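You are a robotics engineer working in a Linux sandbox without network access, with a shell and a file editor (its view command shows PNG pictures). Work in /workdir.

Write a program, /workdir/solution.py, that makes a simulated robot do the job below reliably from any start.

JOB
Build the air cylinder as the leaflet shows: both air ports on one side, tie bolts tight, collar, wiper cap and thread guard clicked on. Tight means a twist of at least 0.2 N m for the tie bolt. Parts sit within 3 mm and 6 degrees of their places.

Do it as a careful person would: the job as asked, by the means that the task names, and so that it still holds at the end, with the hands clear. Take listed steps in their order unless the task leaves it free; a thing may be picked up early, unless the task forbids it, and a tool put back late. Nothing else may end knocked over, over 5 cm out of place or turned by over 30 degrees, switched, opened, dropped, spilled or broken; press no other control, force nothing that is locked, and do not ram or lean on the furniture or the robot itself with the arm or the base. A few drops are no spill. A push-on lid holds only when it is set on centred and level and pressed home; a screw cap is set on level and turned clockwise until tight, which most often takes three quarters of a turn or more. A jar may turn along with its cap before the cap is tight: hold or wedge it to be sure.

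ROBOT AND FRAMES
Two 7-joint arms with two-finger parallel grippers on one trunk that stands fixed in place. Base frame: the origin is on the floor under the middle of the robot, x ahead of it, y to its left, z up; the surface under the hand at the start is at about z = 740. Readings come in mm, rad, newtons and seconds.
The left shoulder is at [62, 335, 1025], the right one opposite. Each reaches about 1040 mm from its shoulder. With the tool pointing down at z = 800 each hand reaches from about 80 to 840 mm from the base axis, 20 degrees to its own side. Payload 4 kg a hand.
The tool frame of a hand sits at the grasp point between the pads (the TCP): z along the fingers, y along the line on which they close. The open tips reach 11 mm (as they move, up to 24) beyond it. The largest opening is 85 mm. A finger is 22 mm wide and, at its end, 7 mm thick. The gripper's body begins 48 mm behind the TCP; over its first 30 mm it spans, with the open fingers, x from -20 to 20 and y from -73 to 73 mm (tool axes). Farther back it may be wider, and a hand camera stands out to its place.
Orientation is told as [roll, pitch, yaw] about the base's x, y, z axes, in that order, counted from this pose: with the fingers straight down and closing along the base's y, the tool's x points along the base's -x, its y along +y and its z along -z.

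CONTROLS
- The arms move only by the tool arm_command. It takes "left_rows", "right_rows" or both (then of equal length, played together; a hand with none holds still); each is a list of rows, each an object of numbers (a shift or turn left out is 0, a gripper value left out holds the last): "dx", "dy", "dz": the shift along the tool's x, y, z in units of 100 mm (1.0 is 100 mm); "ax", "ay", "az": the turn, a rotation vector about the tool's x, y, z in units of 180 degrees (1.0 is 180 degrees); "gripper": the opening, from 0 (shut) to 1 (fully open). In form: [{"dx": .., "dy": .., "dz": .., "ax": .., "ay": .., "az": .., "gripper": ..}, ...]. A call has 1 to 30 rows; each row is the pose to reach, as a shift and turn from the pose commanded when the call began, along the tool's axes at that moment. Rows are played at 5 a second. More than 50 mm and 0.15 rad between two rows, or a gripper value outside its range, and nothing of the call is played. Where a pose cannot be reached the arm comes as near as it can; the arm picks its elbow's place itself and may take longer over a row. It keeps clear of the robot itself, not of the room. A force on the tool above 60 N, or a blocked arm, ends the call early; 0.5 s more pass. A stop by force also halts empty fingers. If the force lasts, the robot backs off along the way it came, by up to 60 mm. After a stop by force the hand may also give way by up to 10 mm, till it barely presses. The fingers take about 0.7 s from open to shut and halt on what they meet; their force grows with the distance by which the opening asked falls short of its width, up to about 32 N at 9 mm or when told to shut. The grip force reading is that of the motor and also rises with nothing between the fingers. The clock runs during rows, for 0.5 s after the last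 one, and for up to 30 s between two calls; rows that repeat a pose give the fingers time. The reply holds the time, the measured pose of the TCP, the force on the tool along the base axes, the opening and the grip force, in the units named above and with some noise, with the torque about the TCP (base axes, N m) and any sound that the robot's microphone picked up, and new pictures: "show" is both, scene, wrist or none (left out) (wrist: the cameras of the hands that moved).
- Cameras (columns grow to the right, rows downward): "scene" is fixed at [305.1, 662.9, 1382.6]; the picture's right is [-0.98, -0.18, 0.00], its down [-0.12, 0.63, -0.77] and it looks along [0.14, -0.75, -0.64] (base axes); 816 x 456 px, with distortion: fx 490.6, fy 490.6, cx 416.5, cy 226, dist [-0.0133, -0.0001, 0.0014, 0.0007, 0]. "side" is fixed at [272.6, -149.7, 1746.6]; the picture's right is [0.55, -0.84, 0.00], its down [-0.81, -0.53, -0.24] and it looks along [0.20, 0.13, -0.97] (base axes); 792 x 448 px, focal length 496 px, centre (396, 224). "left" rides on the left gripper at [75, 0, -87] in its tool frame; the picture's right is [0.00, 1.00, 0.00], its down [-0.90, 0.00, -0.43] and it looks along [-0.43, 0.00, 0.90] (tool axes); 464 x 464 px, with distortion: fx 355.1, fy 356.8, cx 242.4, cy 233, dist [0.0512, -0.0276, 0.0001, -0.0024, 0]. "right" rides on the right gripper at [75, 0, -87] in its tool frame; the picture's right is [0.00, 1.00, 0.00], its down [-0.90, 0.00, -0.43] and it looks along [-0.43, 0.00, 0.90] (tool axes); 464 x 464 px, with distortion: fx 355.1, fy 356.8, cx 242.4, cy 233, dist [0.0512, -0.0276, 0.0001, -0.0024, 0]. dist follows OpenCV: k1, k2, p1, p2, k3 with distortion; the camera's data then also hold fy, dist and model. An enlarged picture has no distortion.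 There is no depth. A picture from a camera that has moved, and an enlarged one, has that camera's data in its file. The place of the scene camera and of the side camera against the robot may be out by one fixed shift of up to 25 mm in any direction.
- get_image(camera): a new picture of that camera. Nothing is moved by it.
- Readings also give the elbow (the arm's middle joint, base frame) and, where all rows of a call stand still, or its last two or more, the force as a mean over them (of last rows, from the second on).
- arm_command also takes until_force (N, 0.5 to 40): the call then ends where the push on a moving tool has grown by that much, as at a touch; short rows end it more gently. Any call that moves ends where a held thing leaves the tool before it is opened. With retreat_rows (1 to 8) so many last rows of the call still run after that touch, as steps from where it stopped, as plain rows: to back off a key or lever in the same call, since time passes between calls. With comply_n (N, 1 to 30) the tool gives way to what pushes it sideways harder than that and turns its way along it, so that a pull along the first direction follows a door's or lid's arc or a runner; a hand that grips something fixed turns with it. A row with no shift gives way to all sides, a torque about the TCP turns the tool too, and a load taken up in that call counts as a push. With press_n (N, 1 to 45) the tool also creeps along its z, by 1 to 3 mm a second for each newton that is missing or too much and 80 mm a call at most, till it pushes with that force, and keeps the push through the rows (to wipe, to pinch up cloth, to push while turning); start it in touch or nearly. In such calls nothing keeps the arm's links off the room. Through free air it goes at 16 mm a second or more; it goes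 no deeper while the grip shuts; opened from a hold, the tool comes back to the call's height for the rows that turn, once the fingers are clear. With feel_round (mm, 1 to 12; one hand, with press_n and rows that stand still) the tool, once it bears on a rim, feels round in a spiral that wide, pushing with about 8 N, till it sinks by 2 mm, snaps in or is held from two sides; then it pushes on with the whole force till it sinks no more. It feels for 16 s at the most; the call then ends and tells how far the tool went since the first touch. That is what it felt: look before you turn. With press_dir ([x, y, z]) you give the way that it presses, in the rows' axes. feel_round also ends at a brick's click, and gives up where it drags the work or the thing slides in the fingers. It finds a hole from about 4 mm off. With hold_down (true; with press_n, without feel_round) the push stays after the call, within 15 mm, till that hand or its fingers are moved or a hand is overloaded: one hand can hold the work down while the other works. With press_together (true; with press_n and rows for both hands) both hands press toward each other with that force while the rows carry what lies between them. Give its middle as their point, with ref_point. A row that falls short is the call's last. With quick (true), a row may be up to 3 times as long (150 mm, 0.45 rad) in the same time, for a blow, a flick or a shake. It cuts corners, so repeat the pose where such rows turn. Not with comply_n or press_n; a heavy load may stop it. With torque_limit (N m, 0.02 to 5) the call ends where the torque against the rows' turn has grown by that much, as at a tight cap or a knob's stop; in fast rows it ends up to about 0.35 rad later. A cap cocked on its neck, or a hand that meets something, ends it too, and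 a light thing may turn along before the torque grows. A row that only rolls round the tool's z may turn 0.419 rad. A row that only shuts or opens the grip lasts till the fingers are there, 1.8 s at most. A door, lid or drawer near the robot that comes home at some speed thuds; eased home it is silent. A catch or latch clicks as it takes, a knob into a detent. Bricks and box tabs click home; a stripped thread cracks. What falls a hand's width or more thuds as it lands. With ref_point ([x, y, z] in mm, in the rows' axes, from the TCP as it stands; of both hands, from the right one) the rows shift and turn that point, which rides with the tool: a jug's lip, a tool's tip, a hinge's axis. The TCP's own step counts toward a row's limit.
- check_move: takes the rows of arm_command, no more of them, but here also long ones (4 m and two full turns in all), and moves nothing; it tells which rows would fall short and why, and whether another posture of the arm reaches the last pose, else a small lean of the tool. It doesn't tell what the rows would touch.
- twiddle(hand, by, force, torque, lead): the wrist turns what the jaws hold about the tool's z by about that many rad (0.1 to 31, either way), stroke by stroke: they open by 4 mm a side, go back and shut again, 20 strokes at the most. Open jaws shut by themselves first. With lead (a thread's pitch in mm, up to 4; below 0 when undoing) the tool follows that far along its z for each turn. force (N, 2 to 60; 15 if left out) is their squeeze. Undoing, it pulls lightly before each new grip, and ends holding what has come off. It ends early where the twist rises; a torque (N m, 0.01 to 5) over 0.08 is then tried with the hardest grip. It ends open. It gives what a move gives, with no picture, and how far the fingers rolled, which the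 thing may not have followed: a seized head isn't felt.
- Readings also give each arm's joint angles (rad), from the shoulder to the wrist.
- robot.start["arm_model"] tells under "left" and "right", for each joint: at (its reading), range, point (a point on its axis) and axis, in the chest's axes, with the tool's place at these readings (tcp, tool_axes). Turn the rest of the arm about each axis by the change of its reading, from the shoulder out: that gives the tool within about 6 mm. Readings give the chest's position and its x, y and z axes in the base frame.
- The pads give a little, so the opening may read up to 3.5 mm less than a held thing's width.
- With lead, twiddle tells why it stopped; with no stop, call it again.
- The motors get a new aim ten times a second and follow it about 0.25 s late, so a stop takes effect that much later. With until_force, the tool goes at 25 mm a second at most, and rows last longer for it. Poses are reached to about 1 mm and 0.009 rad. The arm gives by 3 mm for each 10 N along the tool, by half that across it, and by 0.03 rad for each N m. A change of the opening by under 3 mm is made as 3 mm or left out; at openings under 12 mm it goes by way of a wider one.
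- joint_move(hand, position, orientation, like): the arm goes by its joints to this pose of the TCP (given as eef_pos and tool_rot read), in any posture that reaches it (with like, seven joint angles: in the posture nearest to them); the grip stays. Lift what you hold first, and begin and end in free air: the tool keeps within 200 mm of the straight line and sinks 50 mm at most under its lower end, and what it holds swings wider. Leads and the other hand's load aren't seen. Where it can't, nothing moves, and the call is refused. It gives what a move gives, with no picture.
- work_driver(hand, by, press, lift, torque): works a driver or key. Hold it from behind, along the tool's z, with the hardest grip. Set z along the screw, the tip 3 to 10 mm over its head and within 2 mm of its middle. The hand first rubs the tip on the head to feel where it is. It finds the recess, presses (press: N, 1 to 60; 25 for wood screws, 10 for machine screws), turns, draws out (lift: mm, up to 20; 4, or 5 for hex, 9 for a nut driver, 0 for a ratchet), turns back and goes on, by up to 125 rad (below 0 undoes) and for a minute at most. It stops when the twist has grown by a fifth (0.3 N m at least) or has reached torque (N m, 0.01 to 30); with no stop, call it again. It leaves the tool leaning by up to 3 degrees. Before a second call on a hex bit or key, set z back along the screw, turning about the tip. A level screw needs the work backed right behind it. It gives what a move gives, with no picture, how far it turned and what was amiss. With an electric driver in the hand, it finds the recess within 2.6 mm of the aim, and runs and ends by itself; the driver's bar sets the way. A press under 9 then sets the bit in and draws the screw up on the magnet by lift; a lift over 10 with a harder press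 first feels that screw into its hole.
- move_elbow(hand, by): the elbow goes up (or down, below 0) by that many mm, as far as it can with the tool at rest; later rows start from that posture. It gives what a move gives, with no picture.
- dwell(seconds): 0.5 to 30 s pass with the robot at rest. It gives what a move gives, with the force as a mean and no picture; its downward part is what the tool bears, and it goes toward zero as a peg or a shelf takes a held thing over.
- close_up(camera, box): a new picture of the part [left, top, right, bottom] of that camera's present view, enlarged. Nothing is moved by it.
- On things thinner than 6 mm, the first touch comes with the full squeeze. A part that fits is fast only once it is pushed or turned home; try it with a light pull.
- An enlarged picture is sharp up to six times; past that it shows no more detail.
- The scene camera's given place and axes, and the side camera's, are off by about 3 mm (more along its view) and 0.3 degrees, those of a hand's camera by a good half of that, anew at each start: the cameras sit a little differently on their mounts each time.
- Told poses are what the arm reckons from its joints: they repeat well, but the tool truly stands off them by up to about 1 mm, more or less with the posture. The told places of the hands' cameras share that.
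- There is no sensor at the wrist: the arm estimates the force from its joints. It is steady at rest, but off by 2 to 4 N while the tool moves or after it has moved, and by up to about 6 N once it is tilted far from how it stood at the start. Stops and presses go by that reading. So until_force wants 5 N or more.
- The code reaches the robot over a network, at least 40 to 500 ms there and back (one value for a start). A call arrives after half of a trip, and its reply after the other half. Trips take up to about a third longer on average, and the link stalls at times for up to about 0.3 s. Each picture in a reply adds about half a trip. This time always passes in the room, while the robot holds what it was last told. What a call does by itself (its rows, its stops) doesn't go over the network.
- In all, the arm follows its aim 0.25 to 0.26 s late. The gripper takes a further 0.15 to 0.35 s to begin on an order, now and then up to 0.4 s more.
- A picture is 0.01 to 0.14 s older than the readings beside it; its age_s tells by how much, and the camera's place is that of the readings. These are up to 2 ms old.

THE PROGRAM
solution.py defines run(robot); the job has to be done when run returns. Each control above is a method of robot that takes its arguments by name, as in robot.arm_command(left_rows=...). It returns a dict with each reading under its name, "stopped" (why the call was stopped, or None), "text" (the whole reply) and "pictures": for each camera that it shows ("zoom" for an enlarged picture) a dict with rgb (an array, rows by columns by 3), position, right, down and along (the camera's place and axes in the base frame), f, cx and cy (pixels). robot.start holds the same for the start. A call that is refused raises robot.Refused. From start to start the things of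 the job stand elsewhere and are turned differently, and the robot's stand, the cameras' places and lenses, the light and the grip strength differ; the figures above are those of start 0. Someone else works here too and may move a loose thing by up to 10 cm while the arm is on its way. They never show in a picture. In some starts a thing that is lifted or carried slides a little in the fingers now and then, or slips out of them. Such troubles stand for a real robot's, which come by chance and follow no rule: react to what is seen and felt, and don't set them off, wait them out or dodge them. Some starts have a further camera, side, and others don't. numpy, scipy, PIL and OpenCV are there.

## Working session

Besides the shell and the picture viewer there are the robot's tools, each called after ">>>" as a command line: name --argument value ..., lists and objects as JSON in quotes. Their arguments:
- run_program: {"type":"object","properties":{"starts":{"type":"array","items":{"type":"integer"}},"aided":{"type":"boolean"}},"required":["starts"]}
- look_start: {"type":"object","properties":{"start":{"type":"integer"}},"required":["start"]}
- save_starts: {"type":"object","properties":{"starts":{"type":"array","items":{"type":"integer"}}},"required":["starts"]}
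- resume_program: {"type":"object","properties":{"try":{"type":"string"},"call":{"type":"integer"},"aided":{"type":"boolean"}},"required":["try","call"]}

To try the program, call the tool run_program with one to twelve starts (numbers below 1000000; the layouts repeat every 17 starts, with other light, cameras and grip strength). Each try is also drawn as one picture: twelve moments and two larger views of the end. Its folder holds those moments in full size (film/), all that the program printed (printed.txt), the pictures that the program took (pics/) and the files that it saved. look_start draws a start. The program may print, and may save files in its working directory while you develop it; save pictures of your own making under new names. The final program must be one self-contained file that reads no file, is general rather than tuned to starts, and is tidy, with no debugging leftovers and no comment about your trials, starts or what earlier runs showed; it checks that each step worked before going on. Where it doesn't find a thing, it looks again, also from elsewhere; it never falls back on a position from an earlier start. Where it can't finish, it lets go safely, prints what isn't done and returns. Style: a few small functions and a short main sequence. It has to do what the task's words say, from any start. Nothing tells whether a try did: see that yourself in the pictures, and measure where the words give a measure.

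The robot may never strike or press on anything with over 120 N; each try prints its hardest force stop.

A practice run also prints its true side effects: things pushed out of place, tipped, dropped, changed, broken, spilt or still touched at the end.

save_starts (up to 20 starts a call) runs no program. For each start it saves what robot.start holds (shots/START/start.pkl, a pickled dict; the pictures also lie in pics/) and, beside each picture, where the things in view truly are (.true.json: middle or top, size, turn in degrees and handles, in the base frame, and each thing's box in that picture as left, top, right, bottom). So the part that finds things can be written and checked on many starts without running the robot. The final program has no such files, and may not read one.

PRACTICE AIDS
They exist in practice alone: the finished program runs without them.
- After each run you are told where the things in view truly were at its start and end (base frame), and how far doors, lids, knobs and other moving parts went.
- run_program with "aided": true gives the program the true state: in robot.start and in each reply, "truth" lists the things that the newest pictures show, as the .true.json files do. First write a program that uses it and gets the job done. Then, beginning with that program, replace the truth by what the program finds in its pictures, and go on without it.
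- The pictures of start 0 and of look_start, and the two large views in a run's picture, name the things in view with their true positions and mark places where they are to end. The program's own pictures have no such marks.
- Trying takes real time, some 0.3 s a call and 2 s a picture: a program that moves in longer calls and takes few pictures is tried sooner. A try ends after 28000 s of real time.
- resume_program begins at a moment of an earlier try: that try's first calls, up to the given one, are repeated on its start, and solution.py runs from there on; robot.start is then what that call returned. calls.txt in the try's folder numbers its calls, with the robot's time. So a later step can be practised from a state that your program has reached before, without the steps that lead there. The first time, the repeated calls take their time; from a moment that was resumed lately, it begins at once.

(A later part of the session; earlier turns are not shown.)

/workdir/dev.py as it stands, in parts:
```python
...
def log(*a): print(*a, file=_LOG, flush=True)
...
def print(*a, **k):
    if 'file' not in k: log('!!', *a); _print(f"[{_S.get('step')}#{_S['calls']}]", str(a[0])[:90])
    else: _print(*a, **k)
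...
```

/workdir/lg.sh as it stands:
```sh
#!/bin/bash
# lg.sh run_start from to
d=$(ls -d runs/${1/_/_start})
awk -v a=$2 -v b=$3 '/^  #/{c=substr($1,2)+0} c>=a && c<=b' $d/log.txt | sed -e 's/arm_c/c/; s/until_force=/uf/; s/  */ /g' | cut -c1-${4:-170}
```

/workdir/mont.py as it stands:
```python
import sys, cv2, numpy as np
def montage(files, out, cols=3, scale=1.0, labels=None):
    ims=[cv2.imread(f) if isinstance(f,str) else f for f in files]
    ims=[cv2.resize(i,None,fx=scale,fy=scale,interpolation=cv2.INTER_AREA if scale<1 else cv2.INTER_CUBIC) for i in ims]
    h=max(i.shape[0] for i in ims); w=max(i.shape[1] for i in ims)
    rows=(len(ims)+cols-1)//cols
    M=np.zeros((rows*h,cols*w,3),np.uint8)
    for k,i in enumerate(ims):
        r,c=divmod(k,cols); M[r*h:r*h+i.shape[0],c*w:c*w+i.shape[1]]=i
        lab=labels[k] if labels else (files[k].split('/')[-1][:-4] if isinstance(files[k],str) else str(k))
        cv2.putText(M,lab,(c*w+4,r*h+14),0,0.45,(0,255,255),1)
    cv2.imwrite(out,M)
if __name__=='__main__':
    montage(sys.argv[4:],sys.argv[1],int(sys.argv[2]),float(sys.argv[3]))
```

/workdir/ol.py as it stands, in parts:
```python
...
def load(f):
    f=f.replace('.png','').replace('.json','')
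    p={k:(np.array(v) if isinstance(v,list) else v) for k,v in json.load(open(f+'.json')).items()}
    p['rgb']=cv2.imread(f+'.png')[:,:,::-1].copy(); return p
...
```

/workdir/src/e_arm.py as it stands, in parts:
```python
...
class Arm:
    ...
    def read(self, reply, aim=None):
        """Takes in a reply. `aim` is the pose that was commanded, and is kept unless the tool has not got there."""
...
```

```bash
cd /workdir; grep "====" runs/036_start45/log.txt | tail -9 | cut -c1-100; awk '/==== step 17/,/==== step 18/' runs/036_start45/log.txt | grep "twidd\|<< screw\|fit head" | sed -e 's/  */ /g' | cut -c1-190 | head -90
```

```text
==== step 12 mount ('head', 131) call 505 t 1288.8 real 505
==== step 13 mount ('tie bolt', 30, 0) call 533 t 1370.2 real 538
==== step 14 mount ('tie bolt', 30, 2) call 573 t 1450.5 real 579
==== step 15 mount ('tie bolt', 30, 1) call 602 t 1511.7 real 604
==== step 16 mount ('tie bolt', 30, 3) call 631 t 1562.6 real 630
==== step 17 tighten () call 662 t 1623.5 real 657
==== step 18 mount ('guide bush', 152) call 781 t 2616.2 real 1761
==== step 19 mount ('wiper cap', 169) call 804 t 2660.7 real 1781
==== step 20 mount ('thread guard', 184) call 828 t 2717.6 real 1808
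 fit head [444.49 63.48 871.8 ] moved [ 0.61 -0.33 0.8 ] rot [-0. -0. 14.6] score 0.60 col 1.00 vis 0.26
 #667 twidd r t1702.9 n0 by=31.0 p[465.9, 100.7, 944.7] F[0.7, 0.7, -0.3] w37.2 rolled 16.406
 #668 twidd r t1764.8 n0 by=17.094 p[465.5, 100.5, 943.5] F[0.7, -1.7, -0.2] w36.4 rolled 12.566
 #669 twidd r t1796.0 n0 by=4.527999999999999 p[465.7, 99.3, 943.2] F[0.3, -1.3, -2.5] w37.6 rolled 4.52
<< screw (33.492000000000004, False)
 fit head [444.08 63.28 871.17] moved [-0.41 -0.2 0.17] rot [-0. 0. 14.2] score 0.67 col 0.93 vis 0.50
 #675 twidd r t1872.9 n0 by=31.0 p[422.9, 27.1, 944.4] F[3.4, -1.4, 0.4] w37.6 rolled 15.882
 #676 twidd r t1935.8 n0 by=17.618000000000002 p[422.7, 27.3, 943.9] F[0.6, -2.2, 0.4] w37.6 rolled 12.566
 #677 twidd r t1967.7 n0 by=5.052 p[422.4, 26.6, 943.2] F[0.2, 0.2, -0.7] w37.6 rolled 5.061
<< screw (33.509, False)
 fit head [442.98 63.44 871.12] moved [-1.1 0.16 0.12] rot [ 0. -0. 13.9] score 0.64 col 0.86 vis 0.50
 #685 twidd l t2051.9 n0 by=31.0 p[406.6, 85.1, 944.2] F[-1.1, -0.7, 0.6] w37.6 rolled 15.882
 #686 twidd l t2113.9 n0 by=17.618000000000002 p[406.3, 84.9, 943.3] F[-1.6, -0.2, -0.2] w37.6 rolled 12.566
 #687 twidd l t2145.1 n0 by=5.052 p[406.5, 84.6, 942.9] F[-0.5, -0.5, 1.1] w37.6 rolled 5.061
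<< screw (33.509, False)
 fit head [442.85 63.67 871.02] moved [-0.13 0.23 0.02] rot [-0. -0. 14.8] score 0.67 col 0.68 vis 0.24
 #694 twidd l t2222.4 n0 by=31.0 p[480.0, 42.3, 944.3] F[-2.0, -0.1, -0.4] w37.6 rolled 15.533
 #695 twidd l t2283.0 n0 by=17.967 p[479.7, 42.3, 944.1] F[-2.4, -0.3, -0.4] w37.6 rolled 12.566
 #696 twidd l t2315.6 n0 by=5.401 p[479.8, 42.2, 943.6] F[-2.0, 1.9, -0.5] w37.6 rolled 5.411
<< screw (33.51, False)
 fit head [443.71 63.18 871.61] moved [ 0.86 -0.49 0.61] rot [-0. 0. 15.2] score 0.62 col 0.96 vis 0.24
 #702 twidd l t2340.5 n0 by=2.5 p[464.3, 100.0, 939.7] F[-1.2, -0.2, 0.9] w37.6 rolled 2.496
<< screw (2.496, False)
 fit head [443.41 64.22 870.7 ] moved [-0.3 1.05 -0.3 ] rot [-0. -0. 15.4] score 0.66 col 0.82 vis 0.25
 #709 twidd l t2358.7 n0 by=2.5 p[421.6, 26.7, 940.0] F[-0.4, -0.4, 0.2] w37.6 rolled 2.496
<< screw (2.496, False)
 fit head [442.93 63.66 870.96] moved [-0.48 -0.56 -0.04] rot [ 0. -0. 14.2] score 0.63 col 0.84 vis 0.50
 #717 twidd l t2385.8 n0 by=2.5 p[406.7, 85.0, 940.1] F[0.0, 0.7, -0.2] w37.6 rolled 2.496
<< screw (2.496, False)
 fit head [442.46 63.67 870.7 ] moved [-0.47 0.02 -0.3 ] rot [-0. -0. 14.6] score 0.68 col 0.71 vis 0.24
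 #724 twidd l t2408.7 n0 by=2.5 p[480.2, 42.0, 939.9] F[-2.3, 0.8, 0.0] w37.6 rolled 2.496
<< screw (2.496, False)
 fit head [443.36 62.79 871.44] moved [ 0.91 -0.88 0.44] rot [-0. 0. 15.1] score 0.61 col 0.94 vis 0.24
 #731 twidd l t2436.4 n0 by=2.5 p[464.4, 100.1, 939.3] F[-0.5, 0.4, 0.9] w37.6 rolled 2.496
<< screw (2.496, False)
 fit head [442.85 63.94 870.69] moved [-0.52 1.15 -0.31] rot [-0. -0. 15.5] score 0.64 col 0.83 vis 0.25
 #738 twidd l t2463.6 n0 by=2.5 p[421.5, 26.7, 939.6] F[-2.1, 0.4, -0.9] w37.6 rolled 1.902 STOP the twist at the wrist rose to the torque asked for
<< screw (1.902, True)
 fit head [442.44 63.57 870.69] moved [-0.41 -0.37 -0.31] rot [-0. -0. 14.2] score 0.62 col 0.85 vis 0.50
 #745 twidd l t2485.3 n0 by=2.5 p[406.8, 85.6, 939.8] F[-3.1, -0.7, 0.1] w37.6 rolled 2.496
<< screw (2.496, False)
 fit head [441.99 63.6 870.56] moved [-0.46 0.03 -0.44] rot [-0. -0. 14.7] score 0.68 col 0.69 vis 0.24
 #752 twidd l t2516.5 n0 by=2.5 p[479.5, 41.9, 939.3] F[-1.3, 1.5, -0.2] w37.6 rolled 1.92 STOP the twist at the wrist rose to the torque asked for
<< screw (1.92, True)
 fit head [443.05 63.51 871.34] moved [ 1.07 -0.09 0.34] rot [-0. 0. 15.1] score 0.63 col 0.99 vis 0.25
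 #759 twidd l t2544.1 n0 by=2.5 p[464.3, 100.2, 939.3] F[-1.0, 0.9, 0.7] w37.6 rolled 0.017 STOP the twist at the wrist rose to the torque asked for
<< screw (0.017, True)
 fit head [442.66 63.99 870.46] moved [-0.39 0.48 -0.54] rot [-0. -0. 14.8] score 0.70 col 0.81 vis 0.25
 #766 twidd l t2570.0 n0 by=2.5 p[421.4, 27.0, 939.6] F[-2.5, -0.8, -0.2] w37.6 rolled 0.017 STOP the twist at the wrist rose to the torque asked for
<< screw (0.017, True)
 fit head [442.66 63.63 870.68] moved [-0. -0.36 -0.32] rot [-0. -0. 14.1] score 0.64 col 0.83 vis 0.49
 #773 twidd l t2592.5 n0 by=2.5 p[406.1, 85.9, 939.7] F[-1.1, -0.2, -0.6] w37.6 rolled 0.035 STOP the twist at the wrist rose to the torque asked for
<< screw (0.035, True)
 fit head [442.35 63.58 870.47] moved [-0.3 -0.05 -0.53] rot [-0. -0. 14.7] score 0.67 col 0.70 vis 0.25
 #780 twidd l t2614.4 n0 by=2.5 p[479.2, 42.7, 939.9] F[-1.2, 0.2, -1.2] w37.6 rolled 0.017 STOP the twist at the wrist rose to the torque asked for
<< screw (0.017, True)
```

View /workdir/runs/036_start45/film.png

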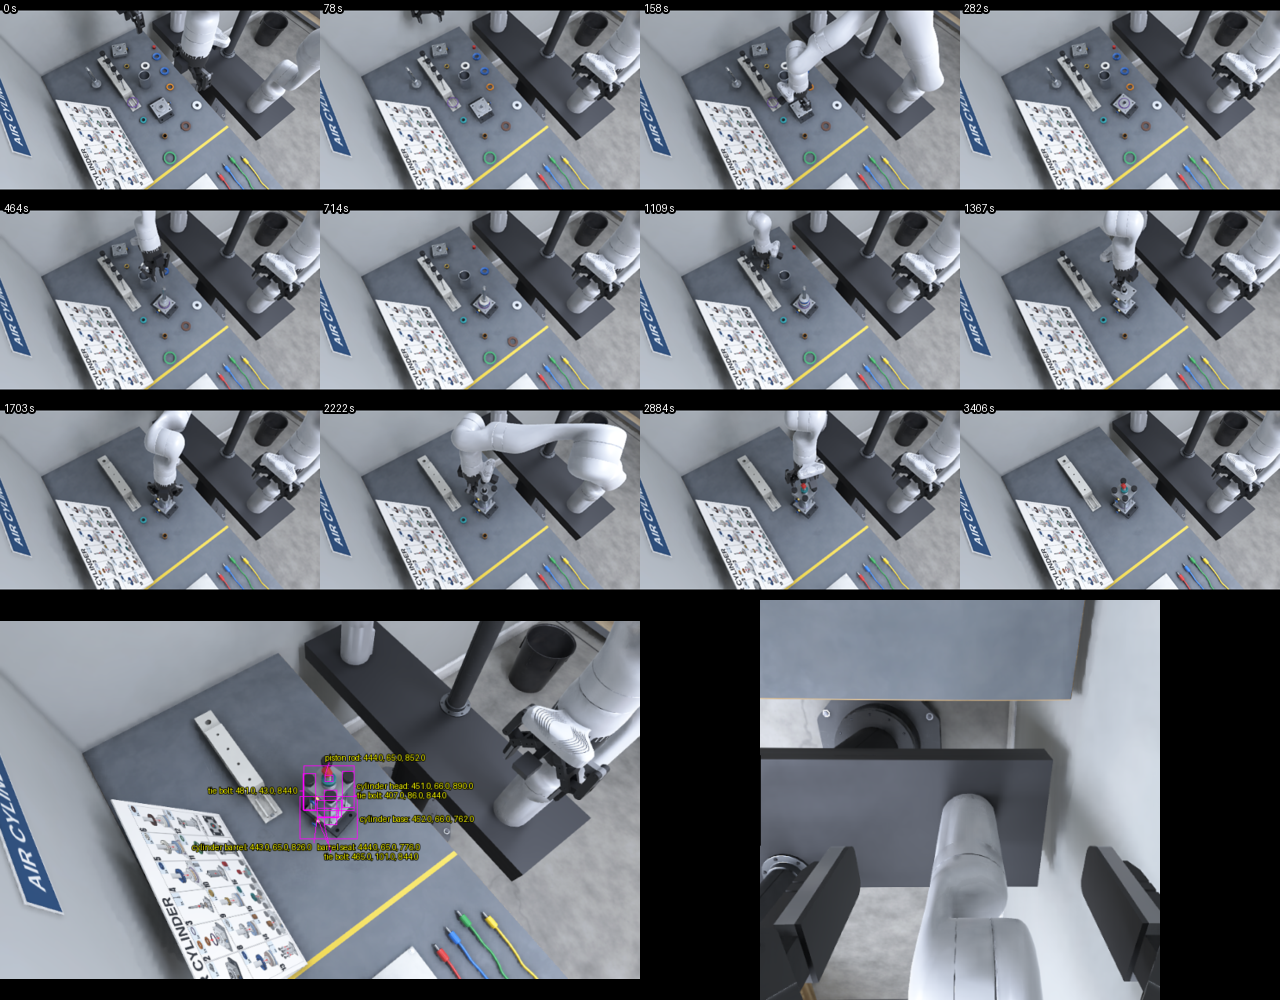

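```bash
cd /workdir; ./lg.sh 036_45 790 872 150 | grep -v "joint\|close_up"; python3 sf.py 036_45:804 036_45:828:870
```

```text
 #790 c l t2636.6 n4 p[533.3, 195.4, 832.1] F[-1.1, -0.4, -1.2] w22.4
>> put goal [442.35 63.58 892. ] entry 940
 #791 c l t2638.5 n6 p[533.8, 196.2, 1003.4] F[-2.1, -0.9, -0.9] w22.4
 #793 c l t2641.7 n2 uf12 p[442.2, 63.4, 995.2] F[-2.3, 1.3, -0.7] w22.4
>> measure_load 
 fit guide bush [442.59 63.87 952.63] moved [0.42 0.65 0.33] rot [ 0. -0.3 -0.5] score 0.71 col 0.94 vis 0.86
<< load [-0.57 -0.63 42.56] world tilt [ 0. -0.3 -0.5]
 fit head [442.73 63.75 870.39] moved [ 0.38 0.17 -0.61] rot [-0. -0. 14.8] score 0.63 col 0.74 vis 0.44
 #796 c l t2643.9 n2 p[442.2, 63.7, 988.2] F[-2.5, 0.2, -1.6] w22.4
 #797 c l t2648.7 n20 uf6 p[442.8, 63.5, 933.9] F[-3.2, -0.1, 2.2] w22.4
 #798 c l t2650.7 n4 p[442.5, 63.6, 932.8] F[-2.9, -0.3, -0.9] w37.2
 #799 c l t2652.4 n5 p[442.4, 63.8, 957.5] F[-2.2, -0.3, -0.4] w37.2
>> inspect 
 #800 c l t2653.7 n2 p[442.4, 63.9, 970.9] F[-1.8, -0.7, -2.0] w37.2
 #802 c l t2660.7 n2 uf12 p[397.3, 63.5, 1021.1] F[-1.5, 2.3, -1.3] w84.8
 fit head [442.1 63.57 871.1 ] moved [-0.62 -0.18 0.1 ] rot [ 0. -0. 14.8] score 0.53 col 0.93 vis 0.40
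 fit guide bush [441.64 63.06 892.94] moved [-0.07 -0.11 -0.56] rot [-0.6 0.9 15. ] score 0.46 col 0.71 vis 0.70
<< inspect (array([-0.47, -0.51, 0.94]), array([-0.6, 0.9, 0.2]))
 judged 0.25 dz 1.5 col 0.70 vis 0.71
==== step 19 mount ('wiper cap', 169) call 804 t 2660.7 real 1781
>> pick wiper cap [571.06 69.33 740. ] left cost 2.2 lean 0.07 rise 0
 #806 c l t2677.8 n5 uf12 p[572.2, 69.3, 816.2] F[-2.8, 0.0, -0.9] w46.8
 fit wiper cap [570.33 67.18 738.67] moved [-0.73 -2.15 -1.33] rot [-0. -0. 0.] score 0.60 col 0.98 vis 1.00
 #808 c l t2679.4 n2 p[571.6, 67.1, 805.0] F[-1.8, 0.3, -0.5] w46.8
 #809 c l t2682.6 n12 uf6 p[571.5, 67.4, 765.4] F[-1.8, 0.5, 0.9] w46.8
 #810 c l t2684.7 n4 p[571.9, 67.3, 765.6] F[-1.3, 0.6, 3.0] w32.0
 #811 c l t2686.7 n6 p[571.6, 67.4, 785.4] F[-0.7, 0.0, -1.6] w32.0
 #812 c l t2688.3 n4 p[571.3, 67.3, 814.8] F[-1.3, -0.5, -0.7] w32.0
>> put goal [442.1 63.57 909. ] entry 940
 #813 c l t2690.3 n6 p[571.4, 67.3, 987.2] F[-3.4, -0.4, -2.0] w32.0
 #815 c l t2695.7 n2 uf12 p[442.3, 62.3, 979.0] F[-2.9, 0.7, 0.7] w32.0
>> measure_load 
 fit wiper cap [442.22 63.86 952.8 ] moved [0.47 0.17 0.73] rot [ -0.6 -0.2 -75.1] score 0.57 col 0.23 vis 0.86
<< load [ 0.17 -0.38 26.24] world tilt [ -0.6 -0.2 -75.1]
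 fit head [442.68 63.96 870.38] moved [ 0.58 0.39 -0.62] rot [-0. -0. 14.9] score 0.62 col 0.72 vis 0.35
 #818 c l t2697.9 n2 p[442.4, 62.2, 971.8] F[-2.9, 0.2, -0.9] w32.0
 #819 c l t2701.0 n12 uf6 p[442.9, 62.1, 939.6] F[-2.2, -0.4, 1.2] w32.0
 #820 c l t2703.6 n9 press_n=25 p[442.7, 62.2, 934.6] F[-7.4, 4.8, 24.8] w32.0 HEARD snap
 #821 c l t2706.0 n4 p[442.6, 62.2, 934.6] F[-1.8, 0.1, -0.1] w46.8
 #822 c l t2707.7 n5 p[443.0, 61.8, 945.5] F[-2.4, 0.1, 0.1] w46.8
 #823 c l t2709.0 n3 p[442.6, 62.5, 960.1] F[-2.7, 0.4, 0.0] w46.8
>> inspect 
 #824 c l t2710.4 n2 p[442.6, 62.3, 971.6] F[-2.1, 0.0, 0.3] w46.8
 #826 c l t2717.6 n2 uf12 p[397.3, 64.1, 1024.3] F[-1.5, 1.6, -1.3] w84.8
 fit head [442.09 63.49 871.1 ] moved [-0.59 -0.47 0.1 ] rot [ 0. 0. 14.9] score 0.41 col 0.83 vis 0.32
 fit wiper cap [442. 63.54 908.9 ] moved [-0.58 -0.15 -0.1 ] rot [-0.2 1.7 14.7] score 0.57 col 0.79 vis 0.67
<< inspect (array([-0.08, 0.05, -0.1 ]), array([-0.2, 1.7, -0.2]))
 judged 0.37 dz 0.0 col 0.82 vis 0.65
==== step 20 mount ('thread guard', 184) call 828 t 2717.6 real 1808
 #830 c l t2727.2 n2 uf12 p[240.2, 330.2, 1119.8] F[-1.2, 1.3, -1.2] w84.8
 #832 c r t2735.1 n2 uf12 p[442.0, 18.4, 1004.7] F[1.0, -2.2, 0.5] w85.2
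 fit head [443.46 63.85 870.89] moved [ 1.37 0.36 -0.11] rot [-0. -0. 14.7] score 0.54 col 0.81 vis 0.20
>> pick thread guard [ 273.52 -275.47 740. ] right cost 2.8 lean 0.45 rise 0
 #835 c r t2749.5 n5 uf12 p[280.9, -273.3, 821.1] F[2.0, -3.2, 1.2] w33.5
 fit thread guard [ 274.75 -276.93 739.16] moved [ 1.23 -1.46 -0.84] rot [-0. 0. 0.] score 0.61 col 1.00 vis 1.00
 #837 c r t2751.1 n2 p[281.8, -274.6, 810.3] F[1.1, -1.5, 1.7] w33.5
 #838 c r t2754.2 n12 uf6 p[282.3, -274.9, 770.5] F[0.9, -0.4, -0.3] w33.5
 #839 c r t2756.3 n4 p[282.3, -274.9, 770.6] F[0.8, -0.4, -0.3] w18.9
 #840 c r t2758.3 n6 p[282.0, -275.1, 790.2] F[1.7, -1.3, -0.8] w18.9
 #841 c r t2759.8 n4 p[281.9, -274.6, 820.3] F[-0.2, -1.3, -0.5] w18.9
>> put goal [443.46 63.85 924. ] entry 940
 #842 c r t2761.8 n6 p[281.6, -274.7, 991.8] F[1.2, -0.8, -1.1] w18.9
 #844 c r t2769.5 n2 uf12 p[443.6, 56.0, 983.8] F[0.8, -2.1, 1.1] w18.9
>> measure_load 
 fit thread guard [443.51 68.45 950.95] moved [-0.1 4.63 -1.41] rot [ 2. 0.6 -105.1] score 0.49 col 0.41 vis 0.82
<< load [ 2.98 0.06 35. ] world tilt [ 2. 0.6 -105.1]
 fit head [443.74 63.76 870.9 ] moved [ 0.28 -0.09 -0.1 ] rot [-0. -0. 14.6] score 0.57 col 0.78 vis 0.22
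 #847 c r t2771.6 n2 p[443.6, 52.7, 979.2] F[2.0, -1.6, 0.8] w18.9
 #848 c r t2773.5 n6 uf6 p[443.7, 52.8, 970.7] F[2.0, -1.1, 0.4] w18.9 STOP stopped in row 6 (right hand): the force on the tool changed by as muc
 #849 c r t2776.1 n9 press_n=25 p[444.2, 51.6, 962.8] F[-3.4, -10.4, 25.0] w19.2
 #850 c r t2778.9 n4 p[444.0, 51.3, 963.1] F[0.9, -1.6, 0.2] w32.8
 #851 c r t2780.7 n5 p[444.2, 52.9, 973.2] F[2.8, -2.7, -0.5] w32.8
 #852 c r t2782.2 n3 p[443.7, 51.6, 988.0] F[1.7, -3.3, -0.4] w32.8
>> inspect 
 #854 c r t2786.0 n2 uf12 p[443.4, 18.3, 1043.8] F[2.4, -0.8, -0.6] w85.2
 fit head [443.32 64. 870.67] moved [-0.42 0.24 -0.33] rot [-0. -0. 14.6] score 0.54 col 0.81 vis 0.24
 fit thread guard [442.98 63.26 927. ] moved [-1.14 -0.64 1.5 ] rot [ 3.3 12.8 17.5] score 0.40 col 0.99 vis 1.00
<< inspect (array([-0.34, -0.74, 3. ]), array([ 3.3, 12.8, 2.6]))
 judged 0.27 dz 1.5 col 0.99 vis 1.00
>> press_home 
 #858 c r t2797.6 n2 uf12 p[443.7, 64.4, 989.5] F[0.7, -3.7, 0.2] w12.7
 #859 c r t2799.9 n4 p[443.7, 64.4, 989.5] F[0.8, -3.5, 0.1] w2.0
 #860 c r t2802.0 n10 uf6 p[443.5, 64.4, 977.9] F[1.3, -1.1, 1.3] w2.0 STOP stopped in row 7 (right hand): the force on the tool changed by as muc
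 #861 c r t2804.6 n9 press_n=25 p[444.9, 64.7, 977.1] F[0.1, -6.0, 24.5] w0.0
 #862 c r t2805.9 n3 p[444.4, 64.4, 977.5] F[2.3, -1.7, 4.9] w0.0
 #863 c r t2807.1 n3 p[444.0, 64.6, 989.5] F[2.3, -2.0, -1.7] w2.0 STOP stopped in row 3 (right hand): the held thing left the tool; the comma
 #864 c r t2808.2 n2 p[445.2, 64.7, 992.1] F[1.5, -1.3, -1.2] w2.0
 #865 c r t2810.2 n4 p[445.1, 64.8, 992.0] F[1.5, -1.3, -1.2] w12.7
>> inspect 
 #867 c r t2820.8 n2 uf12 p[443.4, 18.9, 1043.8] F[1.3, -0.6, -0.7] w85.2
 fit head [443.58 63.85 870.64] moved [ 0.26 -0.15 -0.36] rot [-0. -0. 14.7] score 0.56 col 0.77 vis 0.26
 fit thread guard [443.24 63.24 927.08] moved [-1.14 -0.51 1.58] rot [ 4.6 12.6 17.3] score 0.39 col 0.99 vis 1.00
<< inspect (array([-0.34, -0.61, 3.08]), array([ 4.6, 12.6, 2.4]))
 judged 0.26 dz 1.5 col 0.99 vis 1.00
!! Trouble: the thread guard is not home
>> survey 
 #871 c r t2829.9 n2 uf12 p[240.1, -329.8, 1120.1] F[2.9, -2.5, -2.0] w85.2
10
```

View /workdir/m1.png

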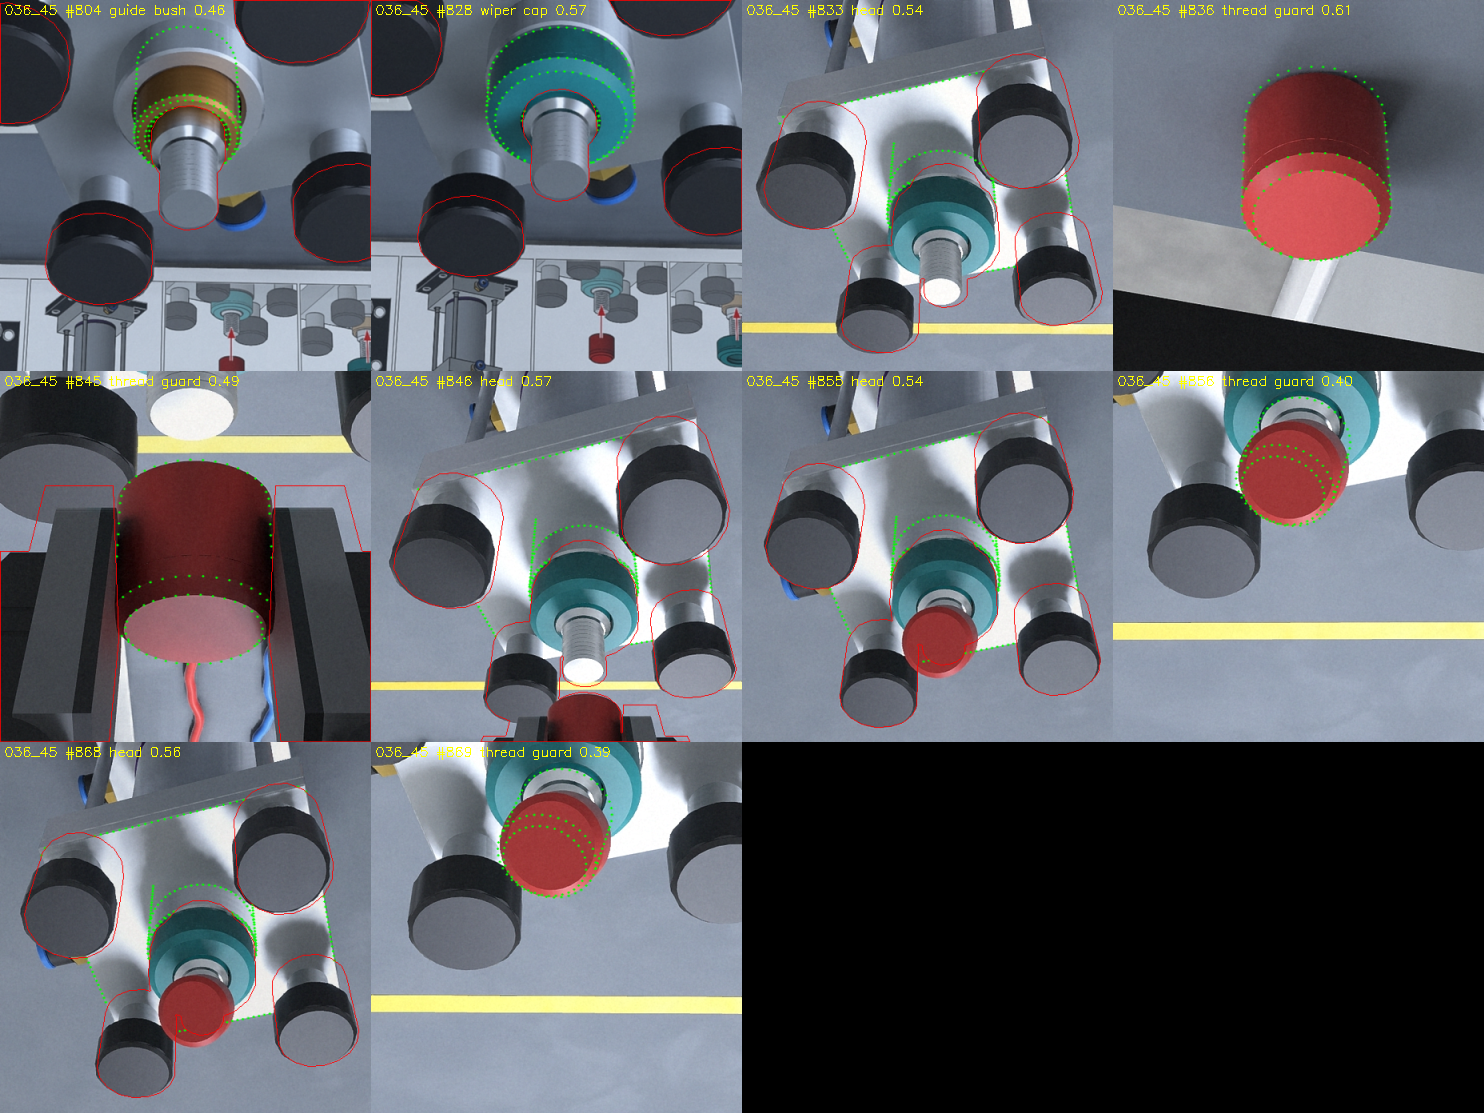

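```bash
cd /workdir; cat > t15.py <<'E'
# in-hand fit shifts along / across the line of sight, and table fit z
import glob,pickle,sys,numpy as np,collections
np.set_printoptions(precision=1,suppress=True,linewidth=200)
H=collections.defaultdict(list);T=collections.defaultdict(list)
for d in sorted(glob.glob('runs/*')):
    if int(d[5:8])<int(sys.argv[1]): continue
    try: D=pickle.load(open(d+'/dev.pkl','rb')); L=open(d+'/log.txt').read().split('\n')
    except: continue
    F={f[0]:f for f in D['fits'] or []}; first=False
    for i,l in enumerate(L):
        if l.startswith('>> pick'):
            first=True; c=[x for x in L[i:i+25] if 'close_up' in x]
            if c:
                f=F.get(int(c[0].split()[0][1:]))
                if f and abs(f[2][2]-740)<0.01 and f[6]>0.3: T[f[1]].append((f[4][2]-740,f[6]))
        if l.startswith('>> measure_load') and first and 'fit' in L[i+2]:
            first=False; f=F[int(L[i+1].split()[0][1:])]; s=f[4]-f[7]; s/=np.linalg.norm(s); m=f[4]-f[2]; h=s*[1,1,0]; h/=np.linalg.norm(h)
            H[f[1]].append((m@h,m[2],f[6]))
for n in H:
    a=np.array(H[n]); t=np.array(T.get(n,[(0,0)])); print(f'{n:13s} n{len(a):3d} away {np.median(a[:,0]):5.1f}±{a[:,0].std():.1f} z {np.median(a[:,1]):5.1f}±{a[:,1].std():.1f} score {np.median(a[:,2]):.2f}/{a[:,2].min():.2f}  table z {np.median(t[:,0]):5.1f} score {np.median(t[:,1]):.2f}')
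E
python3 t15.py 33; python3 sf.py 036_45:836 036_45:845 036_45:794 036_45:816 036_45:807 036_45:785 036_45:300:480:collar; grep -n "fit guide bush" runs/036_start45/log.txt | head -2
```

```text
barrel seal   n 10 away  -0.3±0.3 z   0.6±0.3 score 0.61/0.59  table z   0.0 score 0.00
bumper ring   n 10 away   0.3±0.5 z  -0.8±0.7 score 0.66/0.61  table z   0.0 score 0.71
piston rod    n  9 away  -0.0±1.3 z   1.7±0.6 score 0.58/0.47  table z   0.4 score 0.64
piston seal   n 19 away  -0.2±0.3 z   0.1±0.4 score 0.56/0.53  table z  -0.0 score 0.56
guide ring    n  9 away   0.2±0.7 z  -0.1±0.3 score 0.61/0.57  table z   0.4 score 0.73
magnet ring   n 12 away   0.1±0.2 z   0.2±0.3 score 0.48/0.43  table z   0.1 score 0.54
piston disc   n  8 away  -0.0±0.4 z   0.4±0.2 score 0.61/0.57  table z  -0.2 score 0.77
collar        n  8 away   1.7±0.8 z  -1.3±0.3 score 0.65/0.51  table z  -1.0 score 0.66
barrel        n  8 away  -0.5±0.4 z   0.8±0.3 score 0.76/0.60  table z  -0.5 score 0.74
stepped seal  n  8 away   0.1±0.4 z   0.5±0.1 score 0.61/0.56  table z  -0.1 score 0.66
head          n  8 away  -0.1±0.3 z  -0.0±0.5 score 0.63/0.59  table z  -0.1 score 0.71
tie bolt      n 32 away   0.6±5.0 z  -0.4±1.8 score 0.49/0.36  table z   0.0 score 0.00
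base          n  1 away   0.1±0.0 z  -0.0±0.0 score 0.71/0.71  table z  -0.4 score 0.78
guide bush    n  1 away   0.5±0.0 z   0.3±0.0 score 0.71/0.71  table z  -1.1 score 0.72
wiper cap     n  1 away   0.0±0.0 z   0.7±0.0 score 0.57/0.57  table z  -1.3 score 0.60
thread guard  n  1 away   4.6±0.0 z  -1.4±0.0 score 0.49/0.49  table z  -0.8 score 0.61
10
1130:    fit guide bush [533.62 195.54 738.91] moved [ 0.1  -1.18 -1.09] rot [-0. -0. -0.] score 0.72 col 0.79 vis 1.00
1142:    fit guide bush [442.59  63.87 952.63] moved [0.42 0.65 0.33] rot [ 0.  -0.3 -0.5] score 0.71 col 0.94 vis 0.86
```

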